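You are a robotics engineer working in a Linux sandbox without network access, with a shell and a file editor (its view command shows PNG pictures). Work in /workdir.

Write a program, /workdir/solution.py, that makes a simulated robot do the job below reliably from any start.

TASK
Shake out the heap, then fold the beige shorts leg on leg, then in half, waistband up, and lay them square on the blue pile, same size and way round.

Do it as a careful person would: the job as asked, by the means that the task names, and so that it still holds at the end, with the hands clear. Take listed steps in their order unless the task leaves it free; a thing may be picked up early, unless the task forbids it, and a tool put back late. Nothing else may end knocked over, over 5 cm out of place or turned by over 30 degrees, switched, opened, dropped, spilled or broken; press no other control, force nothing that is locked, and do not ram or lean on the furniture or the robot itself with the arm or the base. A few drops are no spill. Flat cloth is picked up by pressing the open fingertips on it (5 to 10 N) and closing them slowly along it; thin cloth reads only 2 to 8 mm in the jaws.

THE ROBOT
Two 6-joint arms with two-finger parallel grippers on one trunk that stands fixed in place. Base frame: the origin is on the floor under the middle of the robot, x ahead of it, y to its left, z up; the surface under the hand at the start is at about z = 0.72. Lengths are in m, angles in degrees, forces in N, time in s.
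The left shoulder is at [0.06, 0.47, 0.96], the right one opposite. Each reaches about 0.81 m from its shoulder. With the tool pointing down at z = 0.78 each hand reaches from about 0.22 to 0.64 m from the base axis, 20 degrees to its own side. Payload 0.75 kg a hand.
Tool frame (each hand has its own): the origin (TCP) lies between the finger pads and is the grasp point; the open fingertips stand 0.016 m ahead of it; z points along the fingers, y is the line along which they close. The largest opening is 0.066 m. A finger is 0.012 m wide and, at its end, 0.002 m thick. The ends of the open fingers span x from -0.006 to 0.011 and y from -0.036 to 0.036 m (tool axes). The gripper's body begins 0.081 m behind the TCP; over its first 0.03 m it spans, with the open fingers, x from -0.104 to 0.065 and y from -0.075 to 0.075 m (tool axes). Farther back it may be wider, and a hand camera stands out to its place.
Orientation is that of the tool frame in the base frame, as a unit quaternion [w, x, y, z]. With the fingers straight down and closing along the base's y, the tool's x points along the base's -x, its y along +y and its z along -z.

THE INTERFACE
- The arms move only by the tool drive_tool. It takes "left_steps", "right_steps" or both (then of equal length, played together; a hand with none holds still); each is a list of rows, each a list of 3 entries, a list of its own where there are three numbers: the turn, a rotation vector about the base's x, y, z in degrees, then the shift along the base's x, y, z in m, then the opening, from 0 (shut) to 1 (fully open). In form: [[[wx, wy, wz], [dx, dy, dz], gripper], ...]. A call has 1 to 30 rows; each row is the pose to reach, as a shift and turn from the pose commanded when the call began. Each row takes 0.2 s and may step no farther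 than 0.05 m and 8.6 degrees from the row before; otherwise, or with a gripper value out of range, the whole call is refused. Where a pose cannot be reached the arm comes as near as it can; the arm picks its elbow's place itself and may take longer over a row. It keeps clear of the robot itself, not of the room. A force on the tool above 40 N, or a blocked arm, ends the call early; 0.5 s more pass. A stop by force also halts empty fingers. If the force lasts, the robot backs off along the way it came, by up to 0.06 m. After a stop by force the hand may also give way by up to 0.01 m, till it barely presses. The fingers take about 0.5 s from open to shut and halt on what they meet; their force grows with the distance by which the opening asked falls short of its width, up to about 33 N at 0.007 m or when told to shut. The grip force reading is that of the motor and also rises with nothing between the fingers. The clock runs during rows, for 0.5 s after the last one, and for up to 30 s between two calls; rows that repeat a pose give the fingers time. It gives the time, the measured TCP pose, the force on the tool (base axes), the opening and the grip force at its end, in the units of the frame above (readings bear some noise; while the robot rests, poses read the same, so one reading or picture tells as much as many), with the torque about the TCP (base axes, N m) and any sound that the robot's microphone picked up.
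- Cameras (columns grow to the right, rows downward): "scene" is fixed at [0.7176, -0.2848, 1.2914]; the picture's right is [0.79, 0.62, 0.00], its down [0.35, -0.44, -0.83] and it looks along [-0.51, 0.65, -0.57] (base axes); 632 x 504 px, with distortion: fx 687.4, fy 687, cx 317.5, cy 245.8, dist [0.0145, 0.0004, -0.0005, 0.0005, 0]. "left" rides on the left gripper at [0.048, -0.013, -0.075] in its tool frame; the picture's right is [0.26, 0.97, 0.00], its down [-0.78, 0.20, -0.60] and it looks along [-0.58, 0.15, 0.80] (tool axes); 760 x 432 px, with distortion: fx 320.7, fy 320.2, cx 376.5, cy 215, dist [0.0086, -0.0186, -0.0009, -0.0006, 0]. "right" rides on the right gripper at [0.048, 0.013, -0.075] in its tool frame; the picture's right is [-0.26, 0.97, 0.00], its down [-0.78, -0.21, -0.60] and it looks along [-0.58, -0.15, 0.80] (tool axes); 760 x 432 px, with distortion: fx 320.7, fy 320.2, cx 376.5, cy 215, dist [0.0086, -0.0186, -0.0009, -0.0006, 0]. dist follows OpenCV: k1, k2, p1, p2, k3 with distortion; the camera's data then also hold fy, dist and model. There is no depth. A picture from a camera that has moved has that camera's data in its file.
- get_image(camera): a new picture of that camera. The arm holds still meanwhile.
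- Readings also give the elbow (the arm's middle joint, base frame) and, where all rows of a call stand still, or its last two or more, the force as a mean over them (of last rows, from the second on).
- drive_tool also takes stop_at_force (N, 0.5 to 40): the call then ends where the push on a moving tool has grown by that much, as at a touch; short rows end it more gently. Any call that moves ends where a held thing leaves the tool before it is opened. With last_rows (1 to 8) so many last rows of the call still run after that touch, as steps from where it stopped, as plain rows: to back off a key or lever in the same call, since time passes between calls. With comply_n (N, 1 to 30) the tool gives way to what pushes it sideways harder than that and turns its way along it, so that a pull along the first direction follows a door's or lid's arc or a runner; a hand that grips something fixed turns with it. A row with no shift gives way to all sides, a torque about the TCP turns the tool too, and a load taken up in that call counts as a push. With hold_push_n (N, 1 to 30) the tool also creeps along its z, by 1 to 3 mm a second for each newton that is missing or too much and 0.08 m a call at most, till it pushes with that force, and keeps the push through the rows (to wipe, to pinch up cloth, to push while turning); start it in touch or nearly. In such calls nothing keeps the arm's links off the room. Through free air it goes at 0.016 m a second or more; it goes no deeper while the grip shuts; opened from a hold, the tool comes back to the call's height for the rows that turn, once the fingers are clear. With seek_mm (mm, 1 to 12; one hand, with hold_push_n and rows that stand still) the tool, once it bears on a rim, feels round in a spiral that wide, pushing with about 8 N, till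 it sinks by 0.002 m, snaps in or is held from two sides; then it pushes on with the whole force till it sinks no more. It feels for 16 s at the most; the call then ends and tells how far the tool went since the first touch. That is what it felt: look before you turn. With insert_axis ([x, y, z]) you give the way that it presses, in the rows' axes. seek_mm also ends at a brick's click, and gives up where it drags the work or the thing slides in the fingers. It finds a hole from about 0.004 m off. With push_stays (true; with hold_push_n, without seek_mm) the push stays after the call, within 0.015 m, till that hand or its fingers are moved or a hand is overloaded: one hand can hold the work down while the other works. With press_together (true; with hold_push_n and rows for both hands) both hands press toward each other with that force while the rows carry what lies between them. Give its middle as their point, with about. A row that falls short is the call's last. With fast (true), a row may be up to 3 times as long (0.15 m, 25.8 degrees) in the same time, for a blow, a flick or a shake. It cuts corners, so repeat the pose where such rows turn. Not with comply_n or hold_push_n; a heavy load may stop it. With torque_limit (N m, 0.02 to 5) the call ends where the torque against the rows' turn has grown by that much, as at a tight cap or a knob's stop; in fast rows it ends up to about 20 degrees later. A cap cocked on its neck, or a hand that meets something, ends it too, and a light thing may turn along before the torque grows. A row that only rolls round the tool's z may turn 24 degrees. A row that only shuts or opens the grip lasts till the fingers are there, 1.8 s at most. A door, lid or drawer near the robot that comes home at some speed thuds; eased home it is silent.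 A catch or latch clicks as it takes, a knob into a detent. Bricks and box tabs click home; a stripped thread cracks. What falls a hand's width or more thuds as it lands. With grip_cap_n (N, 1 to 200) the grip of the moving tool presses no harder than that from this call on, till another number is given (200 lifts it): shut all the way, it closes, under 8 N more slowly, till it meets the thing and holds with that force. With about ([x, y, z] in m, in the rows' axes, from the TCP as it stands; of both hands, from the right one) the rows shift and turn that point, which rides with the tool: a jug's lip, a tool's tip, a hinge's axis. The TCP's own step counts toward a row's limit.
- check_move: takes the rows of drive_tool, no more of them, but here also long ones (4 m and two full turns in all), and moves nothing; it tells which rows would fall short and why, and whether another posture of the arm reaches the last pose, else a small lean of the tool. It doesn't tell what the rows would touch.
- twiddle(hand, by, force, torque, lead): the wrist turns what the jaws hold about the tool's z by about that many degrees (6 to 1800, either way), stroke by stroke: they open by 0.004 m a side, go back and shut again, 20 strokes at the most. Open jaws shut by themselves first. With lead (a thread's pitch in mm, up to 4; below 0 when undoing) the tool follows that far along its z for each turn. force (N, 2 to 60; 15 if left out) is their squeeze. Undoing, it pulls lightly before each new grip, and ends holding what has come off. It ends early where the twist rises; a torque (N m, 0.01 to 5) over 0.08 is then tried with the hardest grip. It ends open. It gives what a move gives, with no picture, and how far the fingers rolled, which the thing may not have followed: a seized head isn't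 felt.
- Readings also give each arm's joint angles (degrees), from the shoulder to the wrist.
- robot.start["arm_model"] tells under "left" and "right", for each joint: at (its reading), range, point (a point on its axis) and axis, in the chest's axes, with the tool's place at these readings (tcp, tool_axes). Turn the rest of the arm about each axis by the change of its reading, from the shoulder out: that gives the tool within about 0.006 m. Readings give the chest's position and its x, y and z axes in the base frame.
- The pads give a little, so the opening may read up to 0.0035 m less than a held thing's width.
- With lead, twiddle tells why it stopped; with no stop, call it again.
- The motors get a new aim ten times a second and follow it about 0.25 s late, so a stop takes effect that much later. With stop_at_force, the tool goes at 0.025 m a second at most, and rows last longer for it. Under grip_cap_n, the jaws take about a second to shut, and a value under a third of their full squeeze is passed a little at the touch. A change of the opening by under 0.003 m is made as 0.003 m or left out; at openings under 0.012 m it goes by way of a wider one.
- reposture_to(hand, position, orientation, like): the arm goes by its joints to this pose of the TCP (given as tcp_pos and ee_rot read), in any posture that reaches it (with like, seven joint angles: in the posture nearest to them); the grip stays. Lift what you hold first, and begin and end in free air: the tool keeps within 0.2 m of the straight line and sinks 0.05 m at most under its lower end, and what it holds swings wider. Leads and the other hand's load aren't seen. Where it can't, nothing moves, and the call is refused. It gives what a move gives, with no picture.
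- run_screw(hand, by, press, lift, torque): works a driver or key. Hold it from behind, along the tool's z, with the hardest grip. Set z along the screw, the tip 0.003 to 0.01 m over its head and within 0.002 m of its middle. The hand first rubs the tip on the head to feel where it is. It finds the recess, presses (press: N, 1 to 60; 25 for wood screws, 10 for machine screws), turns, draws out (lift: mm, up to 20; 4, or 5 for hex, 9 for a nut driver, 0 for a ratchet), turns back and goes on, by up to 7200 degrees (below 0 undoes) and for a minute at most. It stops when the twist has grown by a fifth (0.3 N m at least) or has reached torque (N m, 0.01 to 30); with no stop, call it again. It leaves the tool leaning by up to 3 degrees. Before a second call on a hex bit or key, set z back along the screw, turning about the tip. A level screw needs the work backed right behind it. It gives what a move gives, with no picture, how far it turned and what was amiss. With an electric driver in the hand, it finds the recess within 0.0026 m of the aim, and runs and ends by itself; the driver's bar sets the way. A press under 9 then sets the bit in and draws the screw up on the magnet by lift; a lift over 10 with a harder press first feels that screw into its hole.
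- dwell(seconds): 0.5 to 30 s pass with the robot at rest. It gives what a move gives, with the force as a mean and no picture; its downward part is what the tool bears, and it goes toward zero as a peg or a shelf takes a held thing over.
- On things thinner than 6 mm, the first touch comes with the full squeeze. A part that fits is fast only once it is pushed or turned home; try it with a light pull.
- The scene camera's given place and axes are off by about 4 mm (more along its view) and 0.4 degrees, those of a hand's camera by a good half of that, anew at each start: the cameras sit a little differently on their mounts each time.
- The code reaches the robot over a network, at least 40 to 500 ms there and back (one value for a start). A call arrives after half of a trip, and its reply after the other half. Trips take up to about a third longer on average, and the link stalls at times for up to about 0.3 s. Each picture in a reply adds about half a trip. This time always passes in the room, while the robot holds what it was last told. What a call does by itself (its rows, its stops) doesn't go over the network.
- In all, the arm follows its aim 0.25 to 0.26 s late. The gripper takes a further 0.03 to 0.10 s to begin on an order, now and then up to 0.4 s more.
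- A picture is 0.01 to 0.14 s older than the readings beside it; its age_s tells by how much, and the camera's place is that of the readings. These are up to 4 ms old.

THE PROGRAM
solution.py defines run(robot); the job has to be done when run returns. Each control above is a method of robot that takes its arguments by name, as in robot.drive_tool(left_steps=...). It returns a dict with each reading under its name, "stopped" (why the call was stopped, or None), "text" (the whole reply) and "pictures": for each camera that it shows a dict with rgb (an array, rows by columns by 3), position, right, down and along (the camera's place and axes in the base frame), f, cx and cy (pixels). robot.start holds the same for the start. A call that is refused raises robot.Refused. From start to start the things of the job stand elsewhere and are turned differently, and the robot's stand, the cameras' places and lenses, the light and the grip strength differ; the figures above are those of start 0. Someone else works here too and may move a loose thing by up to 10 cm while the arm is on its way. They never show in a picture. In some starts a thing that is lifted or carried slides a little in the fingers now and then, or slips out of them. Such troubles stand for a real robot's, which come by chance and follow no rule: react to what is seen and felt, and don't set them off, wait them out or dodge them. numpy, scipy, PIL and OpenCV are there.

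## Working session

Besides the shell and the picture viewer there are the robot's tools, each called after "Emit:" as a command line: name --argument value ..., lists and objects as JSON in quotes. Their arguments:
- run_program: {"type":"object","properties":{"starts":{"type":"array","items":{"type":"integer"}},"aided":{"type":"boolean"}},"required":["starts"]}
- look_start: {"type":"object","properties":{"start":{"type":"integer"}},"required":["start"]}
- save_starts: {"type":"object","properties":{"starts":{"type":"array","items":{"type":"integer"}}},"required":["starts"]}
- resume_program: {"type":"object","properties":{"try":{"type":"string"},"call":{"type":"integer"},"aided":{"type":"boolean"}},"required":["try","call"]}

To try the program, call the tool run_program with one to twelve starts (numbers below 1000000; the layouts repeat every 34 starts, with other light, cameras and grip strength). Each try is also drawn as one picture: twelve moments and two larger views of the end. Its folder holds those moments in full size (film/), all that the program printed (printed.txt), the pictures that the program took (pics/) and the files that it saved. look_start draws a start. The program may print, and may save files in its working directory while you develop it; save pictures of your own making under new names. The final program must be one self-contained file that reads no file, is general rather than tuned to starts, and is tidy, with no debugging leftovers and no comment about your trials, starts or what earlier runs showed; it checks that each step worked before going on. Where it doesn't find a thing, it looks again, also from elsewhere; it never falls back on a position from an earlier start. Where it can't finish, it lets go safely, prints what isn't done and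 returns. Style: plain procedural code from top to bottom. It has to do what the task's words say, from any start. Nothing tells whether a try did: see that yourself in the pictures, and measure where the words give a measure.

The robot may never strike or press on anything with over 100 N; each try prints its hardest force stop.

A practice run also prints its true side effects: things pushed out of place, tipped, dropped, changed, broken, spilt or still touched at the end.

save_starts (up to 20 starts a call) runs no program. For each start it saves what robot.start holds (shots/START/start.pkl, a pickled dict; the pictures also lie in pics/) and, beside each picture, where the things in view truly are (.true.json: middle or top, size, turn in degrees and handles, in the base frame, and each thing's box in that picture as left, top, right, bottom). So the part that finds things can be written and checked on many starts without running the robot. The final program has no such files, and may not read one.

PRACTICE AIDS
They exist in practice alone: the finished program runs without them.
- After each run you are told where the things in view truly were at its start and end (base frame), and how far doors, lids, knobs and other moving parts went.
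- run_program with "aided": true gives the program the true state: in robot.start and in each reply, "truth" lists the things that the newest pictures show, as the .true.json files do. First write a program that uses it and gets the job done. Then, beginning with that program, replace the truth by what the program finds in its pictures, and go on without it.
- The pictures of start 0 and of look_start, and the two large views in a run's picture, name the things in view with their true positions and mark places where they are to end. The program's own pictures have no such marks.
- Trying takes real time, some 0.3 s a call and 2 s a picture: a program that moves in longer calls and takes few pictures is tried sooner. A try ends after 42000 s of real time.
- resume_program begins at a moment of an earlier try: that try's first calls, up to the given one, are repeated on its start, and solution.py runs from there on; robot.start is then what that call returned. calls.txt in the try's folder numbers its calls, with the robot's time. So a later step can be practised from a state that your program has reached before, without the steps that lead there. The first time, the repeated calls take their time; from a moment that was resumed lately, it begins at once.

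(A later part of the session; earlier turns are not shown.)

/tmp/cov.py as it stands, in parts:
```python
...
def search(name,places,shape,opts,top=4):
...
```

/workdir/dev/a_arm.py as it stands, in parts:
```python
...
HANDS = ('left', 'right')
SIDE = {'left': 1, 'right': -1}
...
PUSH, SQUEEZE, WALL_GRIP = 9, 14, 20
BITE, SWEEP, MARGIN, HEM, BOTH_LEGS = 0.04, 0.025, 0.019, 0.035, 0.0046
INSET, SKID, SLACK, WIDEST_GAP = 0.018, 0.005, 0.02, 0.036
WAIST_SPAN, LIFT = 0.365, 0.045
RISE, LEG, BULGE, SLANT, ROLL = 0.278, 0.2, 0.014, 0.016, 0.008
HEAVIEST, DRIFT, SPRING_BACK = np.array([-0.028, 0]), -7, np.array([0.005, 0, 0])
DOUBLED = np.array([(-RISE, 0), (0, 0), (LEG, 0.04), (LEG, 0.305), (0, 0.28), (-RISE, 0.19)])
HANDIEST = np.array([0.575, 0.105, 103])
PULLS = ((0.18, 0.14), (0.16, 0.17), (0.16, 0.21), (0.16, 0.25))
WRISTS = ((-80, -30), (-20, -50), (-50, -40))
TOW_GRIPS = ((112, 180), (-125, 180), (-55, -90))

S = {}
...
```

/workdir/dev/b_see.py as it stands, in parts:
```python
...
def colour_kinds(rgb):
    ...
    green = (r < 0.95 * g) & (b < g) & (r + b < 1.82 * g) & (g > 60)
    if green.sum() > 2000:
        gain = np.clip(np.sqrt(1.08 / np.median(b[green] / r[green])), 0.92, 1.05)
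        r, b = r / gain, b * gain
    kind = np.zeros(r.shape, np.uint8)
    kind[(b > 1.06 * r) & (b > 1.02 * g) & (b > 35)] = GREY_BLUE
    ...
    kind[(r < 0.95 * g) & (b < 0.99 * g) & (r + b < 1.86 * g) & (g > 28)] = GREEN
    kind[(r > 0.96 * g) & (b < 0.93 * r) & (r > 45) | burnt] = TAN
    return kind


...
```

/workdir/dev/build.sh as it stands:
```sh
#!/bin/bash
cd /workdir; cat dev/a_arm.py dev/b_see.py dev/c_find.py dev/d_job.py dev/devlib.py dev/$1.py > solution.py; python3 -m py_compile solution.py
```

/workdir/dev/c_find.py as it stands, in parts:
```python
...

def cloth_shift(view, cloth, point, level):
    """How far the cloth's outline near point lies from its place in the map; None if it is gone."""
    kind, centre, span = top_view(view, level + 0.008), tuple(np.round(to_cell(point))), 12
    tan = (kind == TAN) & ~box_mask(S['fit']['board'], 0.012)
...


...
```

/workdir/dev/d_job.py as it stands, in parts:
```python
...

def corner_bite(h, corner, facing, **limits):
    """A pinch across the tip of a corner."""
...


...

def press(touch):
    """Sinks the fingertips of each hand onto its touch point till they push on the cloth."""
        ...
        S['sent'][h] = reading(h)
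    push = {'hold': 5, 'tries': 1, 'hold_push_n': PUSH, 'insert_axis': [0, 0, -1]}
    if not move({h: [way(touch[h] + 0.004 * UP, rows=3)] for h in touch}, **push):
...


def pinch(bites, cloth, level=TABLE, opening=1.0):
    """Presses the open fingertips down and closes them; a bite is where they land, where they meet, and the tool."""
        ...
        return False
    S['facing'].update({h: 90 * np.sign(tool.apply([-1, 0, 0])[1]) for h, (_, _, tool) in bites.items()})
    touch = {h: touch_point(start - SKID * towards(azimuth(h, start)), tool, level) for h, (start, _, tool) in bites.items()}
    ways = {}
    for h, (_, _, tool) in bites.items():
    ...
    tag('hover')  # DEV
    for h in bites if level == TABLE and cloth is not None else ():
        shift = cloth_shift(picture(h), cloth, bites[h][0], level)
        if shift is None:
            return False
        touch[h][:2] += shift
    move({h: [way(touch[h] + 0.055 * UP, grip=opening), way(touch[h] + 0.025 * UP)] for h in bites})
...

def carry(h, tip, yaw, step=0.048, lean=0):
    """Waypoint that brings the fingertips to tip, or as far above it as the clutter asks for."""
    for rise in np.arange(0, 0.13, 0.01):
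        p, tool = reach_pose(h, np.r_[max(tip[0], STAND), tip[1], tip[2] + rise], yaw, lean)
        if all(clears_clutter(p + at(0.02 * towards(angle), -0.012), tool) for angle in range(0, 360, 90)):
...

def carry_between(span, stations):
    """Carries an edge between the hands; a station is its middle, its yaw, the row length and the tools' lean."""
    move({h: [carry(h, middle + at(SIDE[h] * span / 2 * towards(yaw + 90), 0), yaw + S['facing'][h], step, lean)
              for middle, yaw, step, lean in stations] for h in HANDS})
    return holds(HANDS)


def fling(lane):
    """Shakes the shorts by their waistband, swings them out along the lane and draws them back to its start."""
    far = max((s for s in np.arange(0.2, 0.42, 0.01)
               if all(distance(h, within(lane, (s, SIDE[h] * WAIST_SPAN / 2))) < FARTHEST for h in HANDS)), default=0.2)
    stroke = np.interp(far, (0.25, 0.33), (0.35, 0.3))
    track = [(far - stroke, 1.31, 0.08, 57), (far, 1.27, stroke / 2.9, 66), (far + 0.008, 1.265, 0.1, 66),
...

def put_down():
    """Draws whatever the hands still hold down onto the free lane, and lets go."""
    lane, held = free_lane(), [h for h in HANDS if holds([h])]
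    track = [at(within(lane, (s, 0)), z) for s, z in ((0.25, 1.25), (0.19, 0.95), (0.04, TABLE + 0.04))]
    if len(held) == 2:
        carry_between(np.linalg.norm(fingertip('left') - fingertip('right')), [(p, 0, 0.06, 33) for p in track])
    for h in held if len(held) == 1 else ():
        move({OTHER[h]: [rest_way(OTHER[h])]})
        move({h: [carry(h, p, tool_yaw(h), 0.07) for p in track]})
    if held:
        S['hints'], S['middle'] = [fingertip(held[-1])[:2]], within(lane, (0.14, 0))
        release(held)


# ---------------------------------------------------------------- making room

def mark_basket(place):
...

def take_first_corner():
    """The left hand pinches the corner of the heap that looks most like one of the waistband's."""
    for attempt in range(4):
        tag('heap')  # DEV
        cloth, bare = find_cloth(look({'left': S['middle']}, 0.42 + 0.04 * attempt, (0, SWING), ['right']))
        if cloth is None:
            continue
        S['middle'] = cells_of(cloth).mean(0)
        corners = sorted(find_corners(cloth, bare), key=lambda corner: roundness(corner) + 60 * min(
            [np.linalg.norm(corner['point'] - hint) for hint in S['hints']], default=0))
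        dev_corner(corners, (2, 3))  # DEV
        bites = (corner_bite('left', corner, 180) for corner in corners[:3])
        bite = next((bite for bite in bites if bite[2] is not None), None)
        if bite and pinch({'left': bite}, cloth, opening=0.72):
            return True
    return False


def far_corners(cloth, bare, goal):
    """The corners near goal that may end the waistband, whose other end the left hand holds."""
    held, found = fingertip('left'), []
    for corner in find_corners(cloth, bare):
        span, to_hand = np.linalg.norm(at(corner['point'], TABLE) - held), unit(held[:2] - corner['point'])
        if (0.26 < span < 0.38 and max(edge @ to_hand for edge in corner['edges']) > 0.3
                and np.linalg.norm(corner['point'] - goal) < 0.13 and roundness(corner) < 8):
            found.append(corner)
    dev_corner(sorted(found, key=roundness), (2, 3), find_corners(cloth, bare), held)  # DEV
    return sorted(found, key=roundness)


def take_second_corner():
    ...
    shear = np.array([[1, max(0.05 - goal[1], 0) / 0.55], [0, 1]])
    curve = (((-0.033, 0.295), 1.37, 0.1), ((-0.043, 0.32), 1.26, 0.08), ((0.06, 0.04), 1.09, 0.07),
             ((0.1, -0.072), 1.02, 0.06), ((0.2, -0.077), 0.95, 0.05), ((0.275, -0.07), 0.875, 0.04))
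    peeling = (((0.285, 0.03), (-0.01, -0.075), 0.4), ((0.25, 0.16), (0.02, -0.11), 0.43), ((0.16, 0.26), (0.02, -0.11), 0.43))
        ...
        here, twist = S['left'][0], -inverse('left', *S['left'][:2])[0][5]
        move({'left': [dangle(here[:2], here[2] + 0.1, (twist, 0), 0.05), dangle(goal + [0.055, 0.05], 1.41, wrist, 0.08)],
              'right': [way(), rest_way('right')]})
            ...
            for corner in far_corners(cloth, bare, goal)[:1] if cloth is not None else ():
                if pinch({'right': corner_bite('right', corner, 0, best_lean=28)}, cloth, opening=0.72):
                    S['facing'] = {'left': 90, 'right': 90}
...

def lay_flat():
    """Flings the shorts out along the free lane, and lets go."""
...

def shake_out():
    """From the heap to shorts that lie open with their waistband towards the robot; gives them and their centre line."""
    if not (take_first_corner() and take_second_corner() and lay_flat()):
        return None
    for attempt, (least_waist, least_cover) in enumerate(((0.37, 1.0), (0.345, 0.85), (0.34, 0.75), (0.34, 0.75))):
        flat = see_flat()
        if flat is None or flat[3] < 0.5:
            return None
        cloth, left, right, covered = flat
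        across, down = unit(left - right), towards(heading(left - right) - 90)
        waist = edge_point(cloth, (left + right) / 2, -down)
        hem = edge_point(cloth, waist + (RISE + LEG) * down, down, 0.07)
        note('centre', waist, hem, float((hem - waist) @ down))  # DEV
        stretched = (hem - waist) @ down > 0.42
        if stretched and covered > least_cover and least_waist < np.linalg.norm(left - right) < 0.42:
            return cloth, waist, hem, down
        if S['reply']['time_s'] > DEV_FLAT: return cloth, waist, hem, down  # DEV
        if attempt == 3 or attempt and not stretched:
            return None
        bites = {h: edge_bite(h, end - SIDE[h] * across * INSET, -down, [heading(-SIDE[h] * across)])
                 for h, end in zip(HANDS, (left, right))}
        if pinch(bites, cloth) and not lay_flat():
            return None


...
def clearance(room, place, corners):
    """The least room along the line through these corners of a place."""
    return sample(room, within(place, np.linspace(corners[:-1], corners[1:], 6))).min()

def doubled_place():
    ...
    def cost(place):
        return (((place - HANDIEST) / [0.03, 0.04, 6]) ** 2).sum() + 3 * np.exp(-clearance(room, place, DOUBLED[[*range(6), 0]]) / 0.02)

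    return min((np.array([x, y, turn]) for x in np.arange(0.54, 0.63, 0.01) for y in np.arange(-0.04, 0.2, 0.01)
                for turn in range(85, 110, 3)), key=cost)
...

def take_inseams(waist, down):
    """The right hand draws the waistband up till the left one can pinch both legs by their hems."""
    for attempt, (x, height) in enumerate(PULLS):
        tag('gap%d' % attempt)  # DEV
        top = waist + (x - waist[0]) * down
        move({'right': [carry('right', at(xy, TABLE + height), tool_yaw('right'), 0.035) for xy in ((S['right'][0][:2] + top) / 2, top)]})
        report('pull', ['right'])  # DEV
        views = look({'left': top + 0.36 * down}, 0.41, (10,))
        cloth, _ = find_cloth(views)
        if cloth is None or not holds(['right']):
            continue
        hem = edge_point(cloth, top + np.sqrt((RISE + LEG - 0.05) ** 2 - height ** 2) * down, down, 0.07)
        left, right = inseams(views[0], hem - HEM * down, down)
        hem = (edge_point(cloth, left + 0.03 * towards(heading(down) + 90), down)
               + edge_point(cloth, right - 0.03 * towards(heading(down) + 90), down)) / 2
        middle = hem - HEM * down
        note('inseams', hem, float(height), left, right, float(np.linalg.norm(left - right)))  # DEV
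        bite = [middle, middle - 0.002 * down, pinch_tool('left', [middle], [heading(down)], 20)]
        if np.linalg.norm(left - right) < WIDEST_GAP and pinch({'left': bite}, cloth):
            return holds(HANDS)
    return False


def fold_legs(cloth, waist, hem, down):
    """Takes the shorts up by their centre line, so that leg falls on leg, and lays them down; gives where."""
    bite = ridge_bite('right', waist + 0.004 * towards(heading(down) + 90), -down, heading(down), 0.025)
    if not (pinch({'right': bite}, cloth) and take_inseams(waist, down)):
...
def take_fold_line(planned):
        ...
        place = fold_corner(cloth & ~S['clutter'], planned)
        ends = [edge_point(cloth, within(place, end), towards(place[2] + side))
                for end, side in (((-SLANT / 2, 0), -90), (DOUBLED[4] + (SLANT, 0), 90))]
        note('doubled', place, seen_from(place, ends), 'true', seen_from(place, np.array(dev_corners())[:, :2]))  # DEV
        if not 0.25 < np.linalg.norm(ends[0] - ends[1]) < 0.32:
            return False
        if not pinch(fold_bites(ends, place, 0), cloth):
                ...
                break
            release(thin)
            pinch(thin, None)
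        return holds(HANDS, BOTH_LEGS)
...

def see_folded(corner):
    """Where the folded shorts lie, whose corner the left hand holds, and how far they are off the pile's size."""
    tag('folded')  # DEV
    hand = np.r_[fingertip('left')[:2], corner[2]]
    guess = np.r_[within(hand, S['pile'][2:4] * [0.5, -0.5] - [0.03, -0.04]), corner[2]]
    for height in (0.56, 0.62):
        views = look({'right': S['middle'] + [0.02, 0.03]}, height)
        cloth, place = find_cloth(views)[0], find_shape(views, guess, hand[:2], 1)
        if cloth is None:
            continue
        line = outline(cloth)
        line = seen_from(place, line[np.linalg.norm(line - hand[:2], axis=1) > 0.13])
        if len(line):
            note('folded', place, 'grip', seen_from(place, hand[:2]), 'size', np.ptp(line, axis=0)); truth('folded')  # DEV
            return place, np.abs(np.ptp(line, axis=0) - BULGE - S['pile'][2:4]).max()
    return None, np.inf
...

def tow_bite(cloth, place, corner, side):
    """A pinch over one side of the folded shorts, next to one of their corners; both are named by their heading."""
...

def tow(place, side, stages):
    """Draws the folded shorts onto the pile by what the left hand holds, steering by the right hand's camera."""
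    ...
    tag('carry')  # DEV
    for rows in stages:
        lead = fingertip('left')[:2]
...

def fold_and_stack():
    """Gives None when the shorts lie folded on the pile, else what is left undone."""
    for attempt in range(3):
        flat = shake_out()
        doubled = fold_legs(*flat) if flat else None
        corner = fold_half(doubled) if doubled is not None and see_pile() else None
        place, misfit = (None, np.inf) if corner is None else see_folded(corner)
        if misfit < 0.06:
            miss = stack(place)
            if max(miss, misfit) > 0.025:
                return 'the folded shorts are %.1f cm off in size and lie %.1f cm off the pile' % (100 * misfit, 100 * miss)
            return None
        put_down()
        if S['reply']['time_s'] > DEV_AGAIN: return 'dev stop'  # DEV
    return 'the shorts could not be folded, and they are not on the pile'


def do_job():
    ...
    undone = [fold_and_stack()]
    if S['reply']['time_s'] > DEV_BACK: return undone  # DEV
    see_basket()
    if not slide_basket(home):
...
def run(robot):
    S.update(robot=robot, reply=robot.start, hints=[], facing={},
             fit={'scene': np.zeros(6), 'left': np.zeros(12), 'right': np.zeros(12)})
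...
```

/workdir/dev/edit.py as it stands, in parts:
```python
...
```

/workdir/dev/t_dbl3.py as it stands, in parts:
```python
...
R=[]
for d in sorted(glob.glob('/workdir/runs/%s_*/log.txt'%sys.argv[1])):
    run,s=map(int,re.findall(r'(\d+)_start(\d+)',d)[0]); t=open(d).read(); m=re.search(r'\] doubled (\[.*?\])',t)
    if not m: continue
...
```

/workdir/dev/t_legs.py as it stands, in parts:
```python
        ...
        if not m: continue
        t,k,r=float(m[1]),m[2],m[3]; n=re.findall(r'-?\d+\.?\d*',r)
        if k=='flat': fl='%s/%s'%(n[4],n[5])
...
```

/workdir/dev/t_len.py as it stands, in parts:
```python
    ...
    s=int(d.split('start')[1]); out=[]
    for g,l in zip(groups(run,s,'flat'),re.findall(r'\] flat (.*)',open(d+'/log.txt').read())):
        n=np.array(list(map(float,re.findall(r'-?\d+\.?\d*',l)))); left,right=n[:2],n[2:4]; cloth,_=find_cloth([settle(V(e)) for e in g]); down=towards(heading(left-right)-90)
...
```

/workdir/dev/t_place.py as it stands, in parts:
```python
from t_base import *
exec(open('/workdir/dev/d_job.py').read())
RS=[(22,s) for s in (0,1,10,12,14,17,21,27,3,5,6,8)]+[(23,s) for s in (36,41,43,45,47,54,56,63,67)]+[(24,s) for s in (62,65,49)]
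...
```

View /workdir/tmp/a.png

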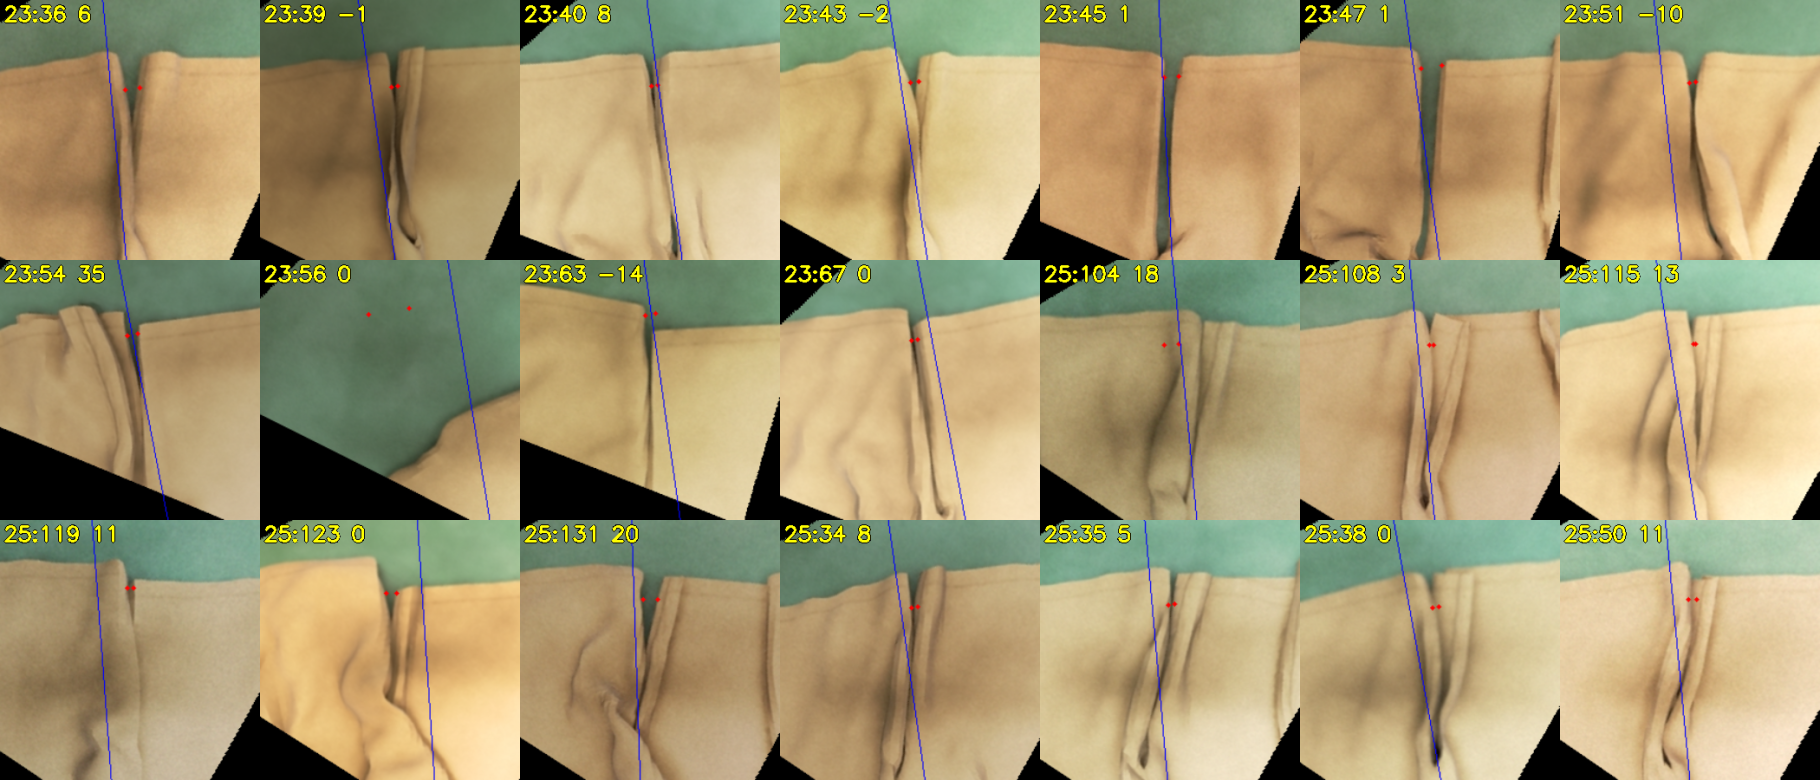

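```bash
cd /workdir/dev; python3 - <<'E'
from edit import *
s=open('c_find.py').read()
s=swap(s,'inseams','''
def inseams(view, hem, down):
    """The left and the right leg's inner edge next to the hems: the borders of the darkest line along the legs."""
    offsets = np.arange(0.1, -0.1, -CELL)
    line = hem + offsets[:, None] * towards(heading(down) + 90)
    strip = sample(top_view(view, TABLE + 0.006, 'rgb')[..., 0], line - np.arange(0.004, 0.045, CELL)[:, None, None] * down)
    dark = sum(cv2.morphologyEx(strip, cv2.MORPH_BLACKHAT, np.ones((1, width))).mean(0) for width in (7, 7, 35))
    dark *= 1 - (offsets / 0.1) ** 2
    runs = np.flatnonzero(np.diff(np.r_[False, dark >= dark.max() / 2.5, False])).reshape(-1, 2)
    return line[max(runs, key=lambda run: (dark[run[0]:run[1]] ** 2).sum()) - [0, 1]]
''')
open('c_find.py','w').write(s)
s=open('b_see.py').read()
s=rep(s,'''    if green.sum() > 2000:
        gain = np.clip(np.sqrt(1.08 / np.median(b[green] / r[green])), 0.92, 1.05)
        r, b = r / gain, b * gain
''','''    darkest = 45
    if green.sum() > 2000:
        gain = np.clip(np.sqrt(1.08 / np.median(b[green] / r[green])), 0.92, 1.05)
        r, b, darkest = r / gain, b * gain, max(darkest, 0.42 * np.median(g[green]))
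''')
s=rep(s,'(r > 45) | burnt','(r > darkest) | burnt')
open('b_see.py','w').write(s)
E
cat > t_prior.py <<'E'
from t_base import *
from t_gap import groups
import re
ims=[]
for d in sorted(glob.glob('/workdir/runs/%s_*/log.txt'%sys.argv[1])):
    run,s=map(int,re.findall(r'(\d+)_start(\d+)',d)[0]); t=open(d).read(); m=re.search(r'\|([\d.]+)\] inseams (.*)',t)
    if not m: continue
    n=np.array(list(map(float,re.findall(r'-?\d+\.?\d*',m[2])))); f=np.array(list(map(float,re.findall(r'-?\d+\.?\d*',re.findall(r'\] flat (.*)',t[:m.start()])[-1]))))
    P=np.r_[(f[:2]+f[2:4])/2,heading(f[:2]-f[2:4])-90]; down=towards(P[2])
    g=[g for k in range(4) for g in groups(run,s,'gap%d'%k)][0]; W=[settle(V(e)) for e in g]; im=rgbmap(W,.726); cloth=find_cloth(W)[0]
    hem=edge_point(cloth,within(P,(seen_from(P,n[:2])[0],0)),down,.07); l,r=inseams(W[0],hem,down); side=.028*towards(P[2]+90)
    ends=[edge_point(cloth,l+side,down),edge_point(cloth,r-side,down)]; mid=np.mean(ends,0)-(HEM+abs((ends[0]-ends[1])@down)/2)*down
    for p in (l,r,*ends): cv2.circle(im,cp(p),2,(255,0,0),-1)
    poly(im,[mid+side*33/28,mid-side*33/28],(0,0,255)); im=np.pad(im,((0,200),(0,200),(0,0))); ims.append(lab(cv2.resize(pic(im,n[0]-.1,n[0]+.05,n[1]-.125,n[1]+.125),(300,180)),'%d:%d %d'%(run,s,1000*np.linalg.norm(l-r))))
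mont(ims,'/workdir/tmp/a.png',8,230)
E
python3 t_prior.py '02[235]'
```

```text
(no output)
```

View /workdir/tmp/a.png

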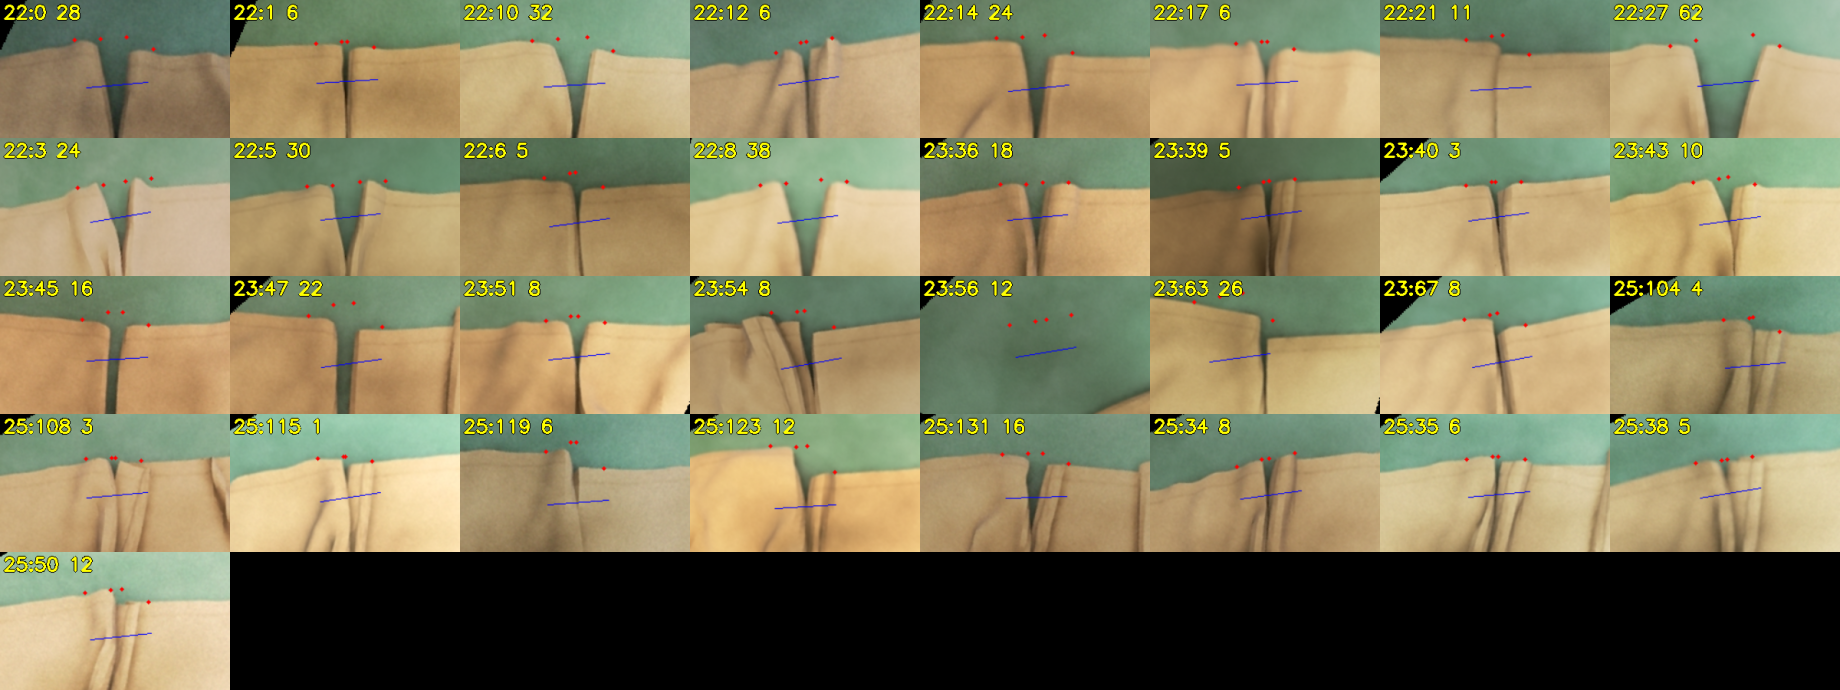

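```bash
cd /workdir/dev; python3 - <<'E'
from edit import *
s=open('c_find.py').read()
s=rep(s,'np.arange(0.004, 0.045, CELL)','np.arange(0.006, 0.055, CELL)')
s=rep(s,'def cloth_shift(','''def misfit(cloth, shape, ignored):
    """How far the cloth sticks out of an outline, and how far it falls short of it, outside the ignored cells."""
    inside = polygon_mask(shape)
    return np.array([-depth_in(a)[b & ~ignored].min(initial=0) for a, b in ((inside, cloth), (cloth, inside))])


def cloth_shift(''')
open('c_find.py','w').write(s)

s=open('a_arm.py').read()
s=rep(s,'BITE, SWEEP, MARGIN, HEM, BOTH_LEGS = 0.04, 0.025, 0.019, 0.035, 0.0046','BITE, SWEEP, MARGIN, HEM = 0.04, 0.025, 0.019, 0.035\nONE_CORNER, WHOLE_BAND, BOTH_HEMS, BOTH_LEGS = 0.0042, 0.0036, 0.0056, 0.0046')
s=rep(s,'RISE, LEG, BULGE, SLANT, ROLL = 0.278, 0.2, 0.014, 0.016, 0.008','RISE, LEG, SLANT, ROLL = 0.278, 0.2, 0.017, 0.008')
s=rep(s,'np.array([0.005, 0, 0])','np.array([0.01, 0.005, 0])')
s=rep(s,'PULLS = ((0.18, 0.14), (0.16, 0.17), (0.16, 0.21), (0.16, 0.25))','PULLS = ((0.19, 0.132), (0.17, 0.165), (0.16, 0.2), (0.16, 0.24))')
s=rep(s,'TOW_GRIPS = ((112, 180), (-125, 180), (-55, -90))\n','')
open('a_arm.py','w').write(s)

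s=open('d_job.py').read()
s=swap(s,'corner_bite','''
def corner_bite(h, corner, facing, depth, **limits):
    """A pinch across the tip of a corner."""
    inward = unit(sum(corner['edges']))
    place = corner['point'] + inward * (depth + corner['blunt'])
    return [place, place + 0.003 * inward, pinch_tool(h, [place], [heading(inward) + facing], 50, **limits)]
''')
s=swap(s,'holds','''
def holds(hands, least=0.0005, most=0.035):
    return all(least < S['reply'][h + '_width'] < most for h in hands)
''')
s=rep(s,'def press(touch):','def press(touch, force=PUSH):')
s=rep(s,"'hold_push_n': PUSH,","'hold_push_n': force,")
s=rep(s,'def pinch(bites, cloth, level=TABLE, opening=1.0):','def pinch(bites, cloth=None, opening=1.0, trust=1.0):')
s=rep(s,"tool, level) for h, (start, _, tool)","tool, TABLE) for h, (start, _, tool)")
s=rep(s,'''    for h in bites if level == TABLE and cloth is not None else ():
        shift = cloth_shift(picture(h), cloth, bites[h][0], level)''','''    for h in bites if cloth is not None else ():
        shift = cloth_shift(picture(h), cloth, bites[h][0])''')
s=rep(s,'touch[h][:2] += shift','touch[h][:2] += trust * shift')
s=rep(s,'def carry(h, tip, yaw, step=0.048, lean=0):','''def set_back(hands, shift=np.zeros(2)):
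    """Lowers what was just pinched onto the table again, and lets go."""
    move({h: [way(S[h][0] + at(shift, -0.035), rows=3)] for h in hands})
    release(hands)


def pinch_layers(h, bites, cloth, **thickness):
    """Tries one bite after the other till the jaws read the right thickness; whether they hold any cloth in the end."""
    for bite in bites:
        if holds([h]):
            set_back([h])
        if pinch({h: bite}, cloth) and holds([h], **thickness):
            break
    return holds([h])


def carry(h, tip, yaw, step=0.048, lean=0, swing=0):''')
s=rep(s,'tip[2] + rise], yaw, lean)','tip[2] + rise], yaw, lean, swing)')
s=swap(s,'carry_between','''
def carry_between(span, stations):
    """Carries an edge between the hands; a station is its middle, its yaw, the row length and the tools' lean."""
    ways = {h: [] for h in HANDS}
    for middle, yaw, step, lean in stations:
        for h in HANDS:
            tip, skew = middle + at(SIDE[h] * span / 2 * towards(yaw + 90), 0), S['skew'][h]
            twist = S['facing'][h] + skew * np.interp(lean, (0, 57), (0.5, -0.7))
            ways[h].append(carry(h, tip, yaw + twist, step, lean, -0.75 * azimuth(h, tip) * bool(skew and lean)))
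    move(ways)
    return holds(HANDS)
''')
s=rep(s,"for h, (_, _, tool) in bites.items()})\n","for h, (_, _, tool) in bites.items()})\n    S['skew'].update({h: 0 for h in bites})\n")
s=rep(s,"hints=[], facing={},","hints=[], facing={}, skew={},")
s=swap(s,'put_down','''
def put_down():
    """Shakes out whatever the hands still hold, draws it down onto the free lane, and lets go."""
    lane, held = free_lane(), [h for h in HANDS if holds([h])]
    track = [at(within(lane, (s, 0)), z) for s, z in ((0.12, 1.33), (0.29, 1.15), (0.25, 0.92), (0.12, 0.79), (0.05, TABLE + 0.02))]
    if len(held) == 2:
        carry_between(np.linalg.norm(fingertip('left') - fingertip('right')), [(at(track[0], 1.0), 0, 0.06, 33)])
        release(['left'])
    for h in held[-1:]:
        move({OTHER[h]: [rest_way(OTHER[h])]})
        move({h: [carry(h, track[0], tool_yaw(h), 0.08)]})
        shake([h], 2)
        move({h: [carry(h, p, tool_yaw(h), 0.06) for p in track[1:]]})
        S['hints'], S['middle'] = [fingertip(h)[:2]], within(lane, (0.14, 0))
        release([h], np.array([-0.9, 0.0]))
''')
s=swap(s,'take_first_corner','''
def take_first_corner():
    """The left hand pinches the corner that looks most like one of the waistband's; the right one fetches it if need be."""
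    for attempt in range(4):
        tag('heap')  # DEV
        cloth, bare = find_cloth(look({'left': S['middle']}, 0.42 + 0.04 * attempt, (0, SWING), ['right']))
        if cloth is None:
            continue
        S['middle'] = cells_of(cloth).mean(0)
        corners = sorted(find_corners(cloth, bare), key=lambda corner: roundness(corner) + 60 * min(
            [np.linalg.norm(corner['point'] - hint) for hint in S['hints']], default=0))
        dev_corner(corners, (2, 3))  # DEV
        choices = ((h, corner, corner_bite(h, corner, facing, 0.016)) for corner in corners[:3]
                   for h, facing in (('left', 180), ('right', 0), ('right', 180)))
        h, corner, bite = next((choice for choice in choices if choice[2][2] is not None), (None,) * 3)
        if not (bite and pinch({h: bite}, cloth, 0.72, 0)):
            continue
        outward = -unit(sum(corner['edges']))
        if h == 'right':
            put_down()
        elif attempt >= 2 or holds([h], most=ONE_CORNER):
            S['skew'][h] = 45 - wrap(tool_yaw(h) - heading(outward))
            S['skew'][h] *= TWIST  # DEV
            return True
        else:
            S['hints'] = [corner['point'] + 0.03 * outward]
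            set_back([h], 0.03 * outward)
    return False
''')
s=rep(s,'''    curve = (((-0.033, 0.295), 1.37, 0.1), ((-0.043, 0.32), 1.26, 0.08), ((0.06, 0.04), 1.09, 0.07),
''','''    over_pile = PILE_HEIGHT * (goal[1] < 0.05)
    curve = (((-0.033, 0.295), 1.37 + 1.5 * over_pile, 0.1), ((-0.043, 0.32), 1.26 + over_pile, 0.08), ((0.06, 0.04), 1.09, 0.07),
''')
s=rep(s,"dangle(goal + [0.055, 0.05], 1.41, wrist, 0.08)],","\n                       dangle(goal + [0.055, 0.05], 1.41 + over_pile, wrist, 0.08)],")
s=rep(s,"0.05), \n","0.05),\n")
s=rep(s,"corner_bite('right', corner, 0, best_lean=28)}, cloth, opening=0.72)","corner_bite('right', corner, 0, 0.018, best_lean=28)}, cloth, 0.72)")
s=swap(s,'lay_flat','''
def lay_flat(unroll):
    """Flings the shorts out along the free lane and lets go; to unroll the left corner, the right hand first draws them on."""
    lane, back = free_lane(), np.array([-0.9, 0.0])
    laid = fling(lane)
    S['hints'], S['middle'] = [fingertip(h)[:2] + [-0.03, INSET * SIDE[h]] for h in HANDS], within(lane, (0.1, 0))
    if laid and unroll:
        drag = 0.05 * towards(lane[2] - 90)
        S['hints'] = [hint + 0.7 * drag for hint in S['hints']]
        release(['left'], back)
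        move({'right': [way(S['right'][0] + at(drag, 0.006), rows=4)]})
        release(['right'], back)
    elif laid:
        release(HANDS, back)
    return laid
''')
s=swap(s,'shake_out','''
def shake_out():
    """From the heap to shorts that lie open with their waistband towards the robot; gives them and their centre line."""
    if not (take_first_corner() and take_second_corner() and lay_flat(DRAG)):
        return None
    for attempt, least_cover in enumerate((1.0, 0.9, 0.88)):
        flat = see_flat()
        if flat is None or flat[3] < 0.5:
            return None
        cloth, left, right, covered = flat
        width, across, down = np.linalg.norm(left - right), unit(left - right), towards(heading(left - right) - 90)
        waist = edge_point(cloth, (left + right) / 2, -down)
        length = (edge_point(cloth, waist + (RISE + LEG) * down, down, 0.07) - waist) @ down
        note('centre', waist, float(length))  # DEV
        if length > 0.42 and covered > least_cover and 0.362 < width < 0.397:
            return cloth, waist, down, length
        bites = {h: edge_bite(h, end - SIDE[h] * across * INSET, -down, [heading(-SIDE[h] * across)])
                 for h, end in zip(HANDS, (left, right))}
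        if attempt == 2 or attempt and length < 0.42:
            pinch({'right': bites['right']}, cloth)
            return None
        if pinch(bites, cloth) and not lay_flat(attempt and width < 0.362):
            return None
''')
s=swap(s,'take_inseams','''
def take_inseams(waist, down):
    """The right hand draws the waistband up till the left one can pinch both legs; gives how far from their hems it did."""
    across = towards(heading(down) + 90)
    for attempt, (x, height) in enumerate(PULLS):
        tag('gap%d' % attempt)  # DEV
        top = waist + (x - waist[0]) * down
        move({'right': [carry('right', at(xy, TABLE + height), tool_yaw('right'), 0.035) for xy in ((S['right'][0][:2] + top) / 2, top)]})
        report('pull', ['right'])  # DEV
        views = look({'left': top + 0.35 * down}, 0.41, (10,))
        cloth, _ = find_cloth(views)
        if cloth is None or not holds(['right']):
            continue
        hem = edge_point(cloth, top + np.sqrt((RISE + LEG - 0.06) ** 2 - height ** 2) * down, down, 0.07)
        left, right = inseams(views[0], hem, down)
        ends = np.array([edge_point(cloth, left + 0.028 * across, down), edge_point(cloth, right - 0.028 * across, down)])
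        inset = HEM + np.ptp(ends @ down) / 2
        middle = ends.mean(0) - inset * down
        note('inseams', ends.mean(0), float(height), left, right, float(np.linalg.norm(left - right)))  # DEV
        if np.linalg.norm(left - right) > WIDEST_GAP or not sample(cloth, middle + np.outer([-1, 1], HALF_OPENING * across)).all():
            continue
        bite = [middle, middle - 0.002 * down, pinch_tool('left', [middle], [heading(down)], 20)]
        if pinch_layers('left', [bite] * 2, cloth, most=BOTH_HEMS) and holds(HANDS):
            return inset + np.ptp(ends @ down) / 4
    return None
''')
s=swap(s,'fold_legs','''
def fold_legs(cloth, waist, down, length):
    """Takes the shorts up by their centre line, so that leg falls on leg, and lays them down; gives where."""
    bites = [ridge_bite('right', waist + 0.004 * towards(heading(down) + 90), -down, heading(down), inset)
             for inset in (0.036, 0.048, 0.056)]
    if not pinch_layers('right', bites, cloth, least=WHOLE_BAND):
        return None
    length -= (fingertip('right')[:2] - waist) @ down
    inset = take_inseams(waist, down)
    if inset is None:
        return None
    span, place = length - inset, doubled_place()
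    lane = np.r_[within(place, (LEG - inset - span / 2 - 0.027, 0.03)), place[2] - 90]
    if not hang_and_lay(span + SLACK, DOUBLED[:, 1].max(), lane, 1, 0):
        return None
    report('laid'); note('place', place)  # DEV
    S['hints'], S['middle'] = [within(place, DOUBLED[5])], within(place, (-0.06, 0.14))
    release(HANDS, towards(place[2] - 90), 0.004)
    return place
''')
s=rep(s,"((-SLANT / 2, 0), -90)","((-SLANT, 0), -90)")
s=rep(s,"            release(thin)\n            pinch(thin, None)","            set_back(thin)\n            pinch(thin)")
open('d_job.py','w').write(s)
s=open('c_find.py').read()
s=rep(s,'def cloth_shift(view, cloth, point, level):','def cloth_shift(view, cloth, point):')
s=rep(s,'top_view(view, level + 0.008)','top_view(view, TABLE + 0.008)')
open('c_find.py','w').write(s)
E
cat > t_fit.py <<'E'
from t_base import *
from t_gap import groups
import re
for d in sorted(glob.glob('/workdir/runs/%s_*/log.txt'%sys.argv[1])):
    run,s=map(int,re.findall(r'(\d+)_start(\d+)',d)[0]); t=open(d).read(); o=''
    m=re.search(r'\] doubled (\[.*?\])',t)
    if m:
        cloth,_=find_cloth([settle(V(e)) for e in groups(run,s,'doubled')[0][:2]]); place=np.array(eval(m[1]))
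        T=np.array([(-.275,.004),(-.1,-.003),(.08,0),(.197,.012),(.215,.275),(.08,.277),(0,.268),(-.12,.242),(-.26,.196)])
        p2=best_fit(np.float32(cloth)*2-1,T-[-.04,.14],np.r_[within(place,(-.04,.14)),place[2]],within(place,(-.04,.14)),.3,15)
        o+=' D %s fit %s'%(misfit(cloth,within(place,T),box_mask(S['fit']['board'],.03))*1000//1,misfit(cloth,within(p2,T-[-.04,.14]),box_mask(S['fit']['board'],.03))*1000//1)
    m=re.search(r'\] folded (\[.*?\]) grip (\[.*?\])',t)
    if m:
        cloth,_=find_cloth([settle(V(e)) for e in groups(run,s,'folded')[0][:1]]); place=np.array(eval(m[1])); hand=within(place,eval(m[2]))
        o+=' F %s'%(misfit(cloth,within(place,S['shape']),box_mask(np.r_[hand,.2,.2,place[2]])|box_mask(S['fit']['board'],.03))*1000//1)
    print(run,s,o)
E
python3 t_fit.py '025'
```

```text
25 104  D [93. 68.] fit [79. 25.]
25 107 
25 108  D [45. 58.] fit [35. 27.]
25 115  D [15. 13.] fit [14. 10.] F [23. 27.]
25 119  D [12. 20.] fit [ 8. 24.] F [37. 16.]
25 123  D [22. 35.] fit [10. 24.] F [21. 22.]
25 131  D [17. 23.] fit [15. 14.] F [22. 21.]
25 34  D [34. 30.] fit [32. 21.] F [25. 19.]
25 35  D [13. 18.] fit [ 6. 10.] F [27. 28.]
25 37 
25 38  D [54. 41.] fit [69. 23.] F [40. 40.]
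25 50  D [ 6. 12.] fit [ 6. 12.] F [14. 18.]
```

```bash
cd /workdir/dev; grep -c "def nudge" d_job.py; python3 - <<'E'
from edit import *
s=open('a_arm.py').read()
s=rep(s,'DOUBLED = np.array([(-RISE, 0), (0, 0), (LEG, 0.04), (LEG, 0.305), (0, 0.28), (-RISE, 0.19)])','''DOUBLED = np.array([(-0.275, 0.004), (-0.1, -0.003), (0.08, 0), (0.197, 0.012), (0.215, 0.275), (0.08, 0.277), (0, 0.268),
                    (-0.12, 0.242), (-0.26, 0.196)])''')
open('a_arm.py','w').write(s)
s=open('c_find.py').read()
s=swap(s,'misfit','''
def misfit(cloth, shape, ignored=False):
    """How far the cloth sticks out of an outline or falls short of it, away from the board and the ignored cells."""
    inside, counted = polygon_mask(shape), ~(box_mask(S['fit']['board'], 0.03) | ignored)
    return max(-depth_in(a)[b & counted].min(initial=0) for a, b in ((inside, cloth), (cloth, inside)))


def doubled_misfit(cloth, place):
    """The same for the outline of shorts that lie leg on leg."""
    middle = within(place, DOUBLED.mean(0))
    shape = DOUBLED - DOUBLED.mean(0)
    return misfit(cloth, within(best_fit(np.float32(cloth) * 2 - 1, shape, np.r_[middle, place[2]], middle, 0.3, 15), shape))
''')
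open('c_find.py','w').write(s)
s=open('d_job.py').read()
s=rep(s,"DOUBLED[[*range(6), 0]]) / 0.02)","DOUBLED * [1, 1.1]) / 0.02)")
s=rep(s,'''    """The least room along the line through these corners of a place."""
    return sample(room, within(place, np.linspace(corners[:-1], corners[1:], 6))).min()''','''    """The least room along the outline with these corners at a place."""
    return sample(room, within(place, np.linspace(corners, np.roll(corners, 1, 0), 6))).min()''')
s=rep(s,"np.arange(0.54, 0.63, 0.01)","np.arange(0.56, 0.63, 0.01)")
s=rep(s,"DOUBLED[:, 1].max(), lane","0.305, lane")
s=rep(s,"[within(place, DOUBLED[5])]","[within(place, DOUBLED[-1])]")
s=rep(s,"(DOUBLED[4] + (SLANT, 0), 90)","((SLANT, 0.27), 90)")
s=rep(s,'''        if not 0.25 < np.linalg.norm(ends[0] - ends[1]) < 0.32:
''','''        note('misfit', float(doubled_misfit(cloth, place)))  # DEV
        if doubled_misfit(cloth, place) > 0.033:
''')
s=swap(s,'see_folded','''
def see_folded(corner):
    """Where the folded shorts lie, whose corner the left hand holds, and how far their outline is off the pile's."""
    tag('folded')  # DEV
    hand = np.r_[fingertip('left')[:2], corner[2]]
    guess = np.r_[within(hand, S['pile'][2:4] * [0.5, -0.5] - [0.03, -0.04]), corner[2]]
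    for height in (0.56, 0.62):
        views = look({'right': S['middle'] + [0.02, 0.03]}, height)
        cloth, place = find_cloth(views)[0], find_shape(views, guess, hand[:2], 1)
        if cloth is not None:
            note('folded', place, 'grip', seen_from(place, hand[:2]), float(misfit(cloth, within(place, S['shape']), box_mask(np.r_[hand[:2], 0.2, 0.2, place[2]])))); truth('folded')  # DEV
            if FORCE and not D.get('forced'): D['forced'] = 1; return place, 1  # DEV
            return place, misfit(cloth, within(place, S['shape']), box_mask(np.r_[hand[:2], 0.2, 0.2, place[2]]))
    return None, np.inf
''')
s=swap(s,'tow_bite','')
s=rep(s,'def tow(place, side, stages):','def tow(place):')
s=rep(s,'for rows in stages:','for rows in (8, 7, 8, 10, 14, 20):')
s=rep(s,"towards(place[2] + side))\n    return place","towards(place[2] + 165))\n    return place")
s=swap(s,'stack','''
def nudge(place):
    """Slides the folded shorts square onto the pile with the left fingertips, set on them ahead of their middle."""
    goal = place_of(S['pile'])
    goal = goal + D.pop('off', 0)  # DEV
    shift, turn = seen_from(place, within(goal, HEAVIEST)) - HEAVIEST, goal[2] - place[2]
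    aside = np.degrees(np.arcsin(np.clip(0.003 * turn / (np.linalg.norm(shift) + 0.001), -0.9, 0.9)))
    spot = HEAVIEST + [0.06, 0.085] * towards(heading(shift) - aside)
    start, end = within(place, spot), within(goal, spot)
    tool = pinch_tool('left', [start, end], [azimuth('left', start), azimuth('left', start) + 180], 40)
    if tool is None:
        return
    touch = touch_point(start, tool, TABLE + PILE_HEIGHT + 0.02)
    move({'left': [way(touch + 0.15 * UP, tool, 1, 0.11, by_joints=True), way(touch + 0.06 * UP), way(touch + 0.025 * UP)]})
    press({'left': touch}, NUDGE)
    aim = fingertip('left')[:2] + end - start + 0.003 * unit(end - start)
    for _ in range(2):
        move({'left': [way(S['left'][0] + at(aim - fingertip('left')[:2], 0), turn_z(turn) * tool, step=0.008)]})
        note('nudge', spot, end - start, float(turn), aim - fingertip('left')[:2]); report('nudged', ['left'])  # DEV
    move({'left': [way(measured('left')[0] + 0.03 * UP, rows=2), way(measured('left')[0] + 0.12 * UP)]})


def stack(place):
    """Brings the folded shorts onto the pile and squares them up; gives how far their edges are off."""
    for attempt in range(5):
        if holds(['left']):
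            place = tow(place)
        tag('end')  # DEV
        place = find_shape(look({'left': place[:2]}, 0.56, (SWING, 0), ['right']), place, place[:2], 0.3)
        miss = np.abs(seen_from(place_of(S['pile']), within(place, S['shape'])) - S['shape']).max()
        note('stacked', place - place_of(S['pile']), float(miss), TR.get('folded blue shorts', {}).get('centre')); truth('end'); snap('scene', 'final')  # DEV
        if attempt == 0 and miss < 0.018: D['off'], miss = at(0.022 * towards(D['v'] * 37), 0), 0.02  # DEV
        if miss < 0.012 + 0.002 * attempt or attempt == 4:
            break
        if attempt == 2: break  # DEV
        if miss < 0.07:
            nudge(place)
        else:
            corner = within(place, S['pile'][2:4] * [-0.5, 0.5] - [0, 0.04])
            pinch({'left': edge_bite('left', corner, -towards(place[2]), [place[2] + 90, place[2] - 90])})
    return miss
''')
s=swap(s,'fold_and_stack','''
def fold_and_stack():
    """Gives None when the shorts lie folded on the pile, else what is left undone."""
    for attempt in range(4):
        flat = shake_out()
        doubled = fold_legs(*flat) if flat else None
        corner = fold_half(doubled) if doubled is not None and see_pile() else None
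        place, untidy = (None, np.inf) if corner is None else see_folded(corner)
        if untidy < 0.034:
            miss = stack(place)
            return None if miss < 0.025 else 'the folded shorts lie %.1f cm off the pile' % (100 * miss)
        if corner is None:
            put_down()
        else:
            release(['left'])
    return 'the shorts could not be folded neatly, and they are not on the pile'
''')
s=rep(s,"    if S['reply']['time_s'] > DEV_BACK: return undone  # DEV\n","")
open('d_job.py','w').write(s)
s=open('c_find.py').read()
s=swap(s,'tip_of','')
open('c_find.py','w').write(s)
E
cat > e22.py <<'E'
DEV_END=305
def variant(v):
    return dict(TWIST=[1,1,0,1][v%4],DRAG=[0,1,1,1][v%4],FORCE=v%5==0)
class DevStop(Exception): pass
_record=record
def record(*a):
    _record(*a)
    if S['reply']['time_s']>DEV_END+25*(D['tag']=='basket') and not globals().get('MOCK'): raise DevStop
_run=run
def run(robot):
    try: _run(robot)
    except DevStop: print('dev stop')
E
cat e21.py | head; grep -n "tip_of\|BULGE" *_*.py | grep -v "_0\|^t_"; ./build.sh e22; cd ..; (python3 dev/mock.py 17 6 & python3 dev/mock.py 3 21; wait) 2>&1 | cut -c1-170
```

```text
0
STARTS=[0,1,6,8,12,14,10,21,3,5,17,27]
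def variant(v): return {}
def dev_corners(): return TR['beige shorts']['own_corners']+[TR['beige shorts']['neck']] if 'beige shorts' in TR else np.zeros((4,3))
def dev_hang(): pass
def dev_bites(*a): note('bites',[(b[0].round(3).tolist(),None if b[2] is None else (round(heading(b[2].apply([-1,0,0]))),round(np.degrees(np.arccos(-.99999*b[2].apply(UP)[2]))))) for b in a])
DEV_AGAIN,DEV_FLAT,DEV_STACK,DEV_BACK=120,140,250,0
   compute 6.4 survey
17 t 11.9 survey clutter right [ 0.61 -0.53  0.82]
17 t 15.0 survey clutter right [ 0.61 -0.53  0.8 ]
17 t 16.7 survey clutter right [ 0.63 -0.54  0.8 ]
17 t 18.2 survey clutter right [ 0.72 -0.56  0.8 ]
Traceback (most recent call last):
  File "/workdir/dev/mock.py", line 60, in <module>
    g={};exec(compile(open('/workdir/solution.py').read(),'/workdir/solution.py','exec'),g); r=R(n); fake(g); g['run'](r); print(n,'time',round(r.r['time_s']),g['D']['tag
                                                                                                              ~~~~~~~~^^^
  File "/workdir/solution.py", line 1549, in run
    try: _run(robot)
         ~~~~^^^^^^^
  File "/workdir/solution.py", line 1499, in run
    undone = do_job()
  File "/workdir/solution.py", line 1485, in do_job
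    undone = [fold_and_stack()]
              ~~~~~~~~~~~~~~^^
  File "/workdir/solution.py", line 1463, in fold_and_stack
    flat = shake_out()
  File "/workdir/solution.py", line 1164, in shake_out
    if not (take_first_corner() and take_second_corner() and lay_flat(DRAG)):
                                    ~~~~~~~~~~~~~~~~~~^^
  File "/workdir/solution.py", line 1115, in take_second_corner
    dev_hang()  # DEV
    ^^^^^^^^
NameError: name 'dev_hang' is not defined
   compute 6.4 survey
3 t 11.9 survey clutter right [ 0.53 -0.53  0.82]
3 t 14.8 survey clutter right [ 0.53 -0.53  0.8 ]
3 t 16.5 survey clutter right [ 0.55 -0.54  0.8 ]
3 t 18.8 survey clutter right [ 0.72 -0.56  0.8 ]
Traceback (most recent call last):
  File "/workdir/dev/mock.py", line 60, in <module>
    g={};exec(compile(open('/workdir/solution.py').read(),'/workdir/solution.py','exec'),g); r=R(n); fake(g); g['run'](r); print(n,'time',round(r.r['time_s']),g['D']['tag
                                                                                                              ~~~~~~~~^^^
  File "/workdir/solution.py", line 1549, in run
    try: _run(robot)
         ~~~~^^^^^^^
  File "/workdir/solution.py", line 1499, in run
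    undone = do_job()
  File "/workdir/solution.py", line 1485, in do_job
    undone = [fold_and_stack()]
              ~~~~~~~~~~~~~~^^
  File "/workdir/solution.py", line 1463, in fold_and_stack
    flat = shake_out()
  File "/workdir/solution.py", line 1164, in shake_out
    if not (take_first_corner() and take_second_corner() and lay_flat(DRAG)):
                                    ~~~~~~~~~~~~~~~~~~^^
  File "/workdir/solution.py", line 1115, in take_second_corner
    dev_hang()  # DEV
    ^^^^^^^^
NameError: name 'dev_hang' is not defined
```

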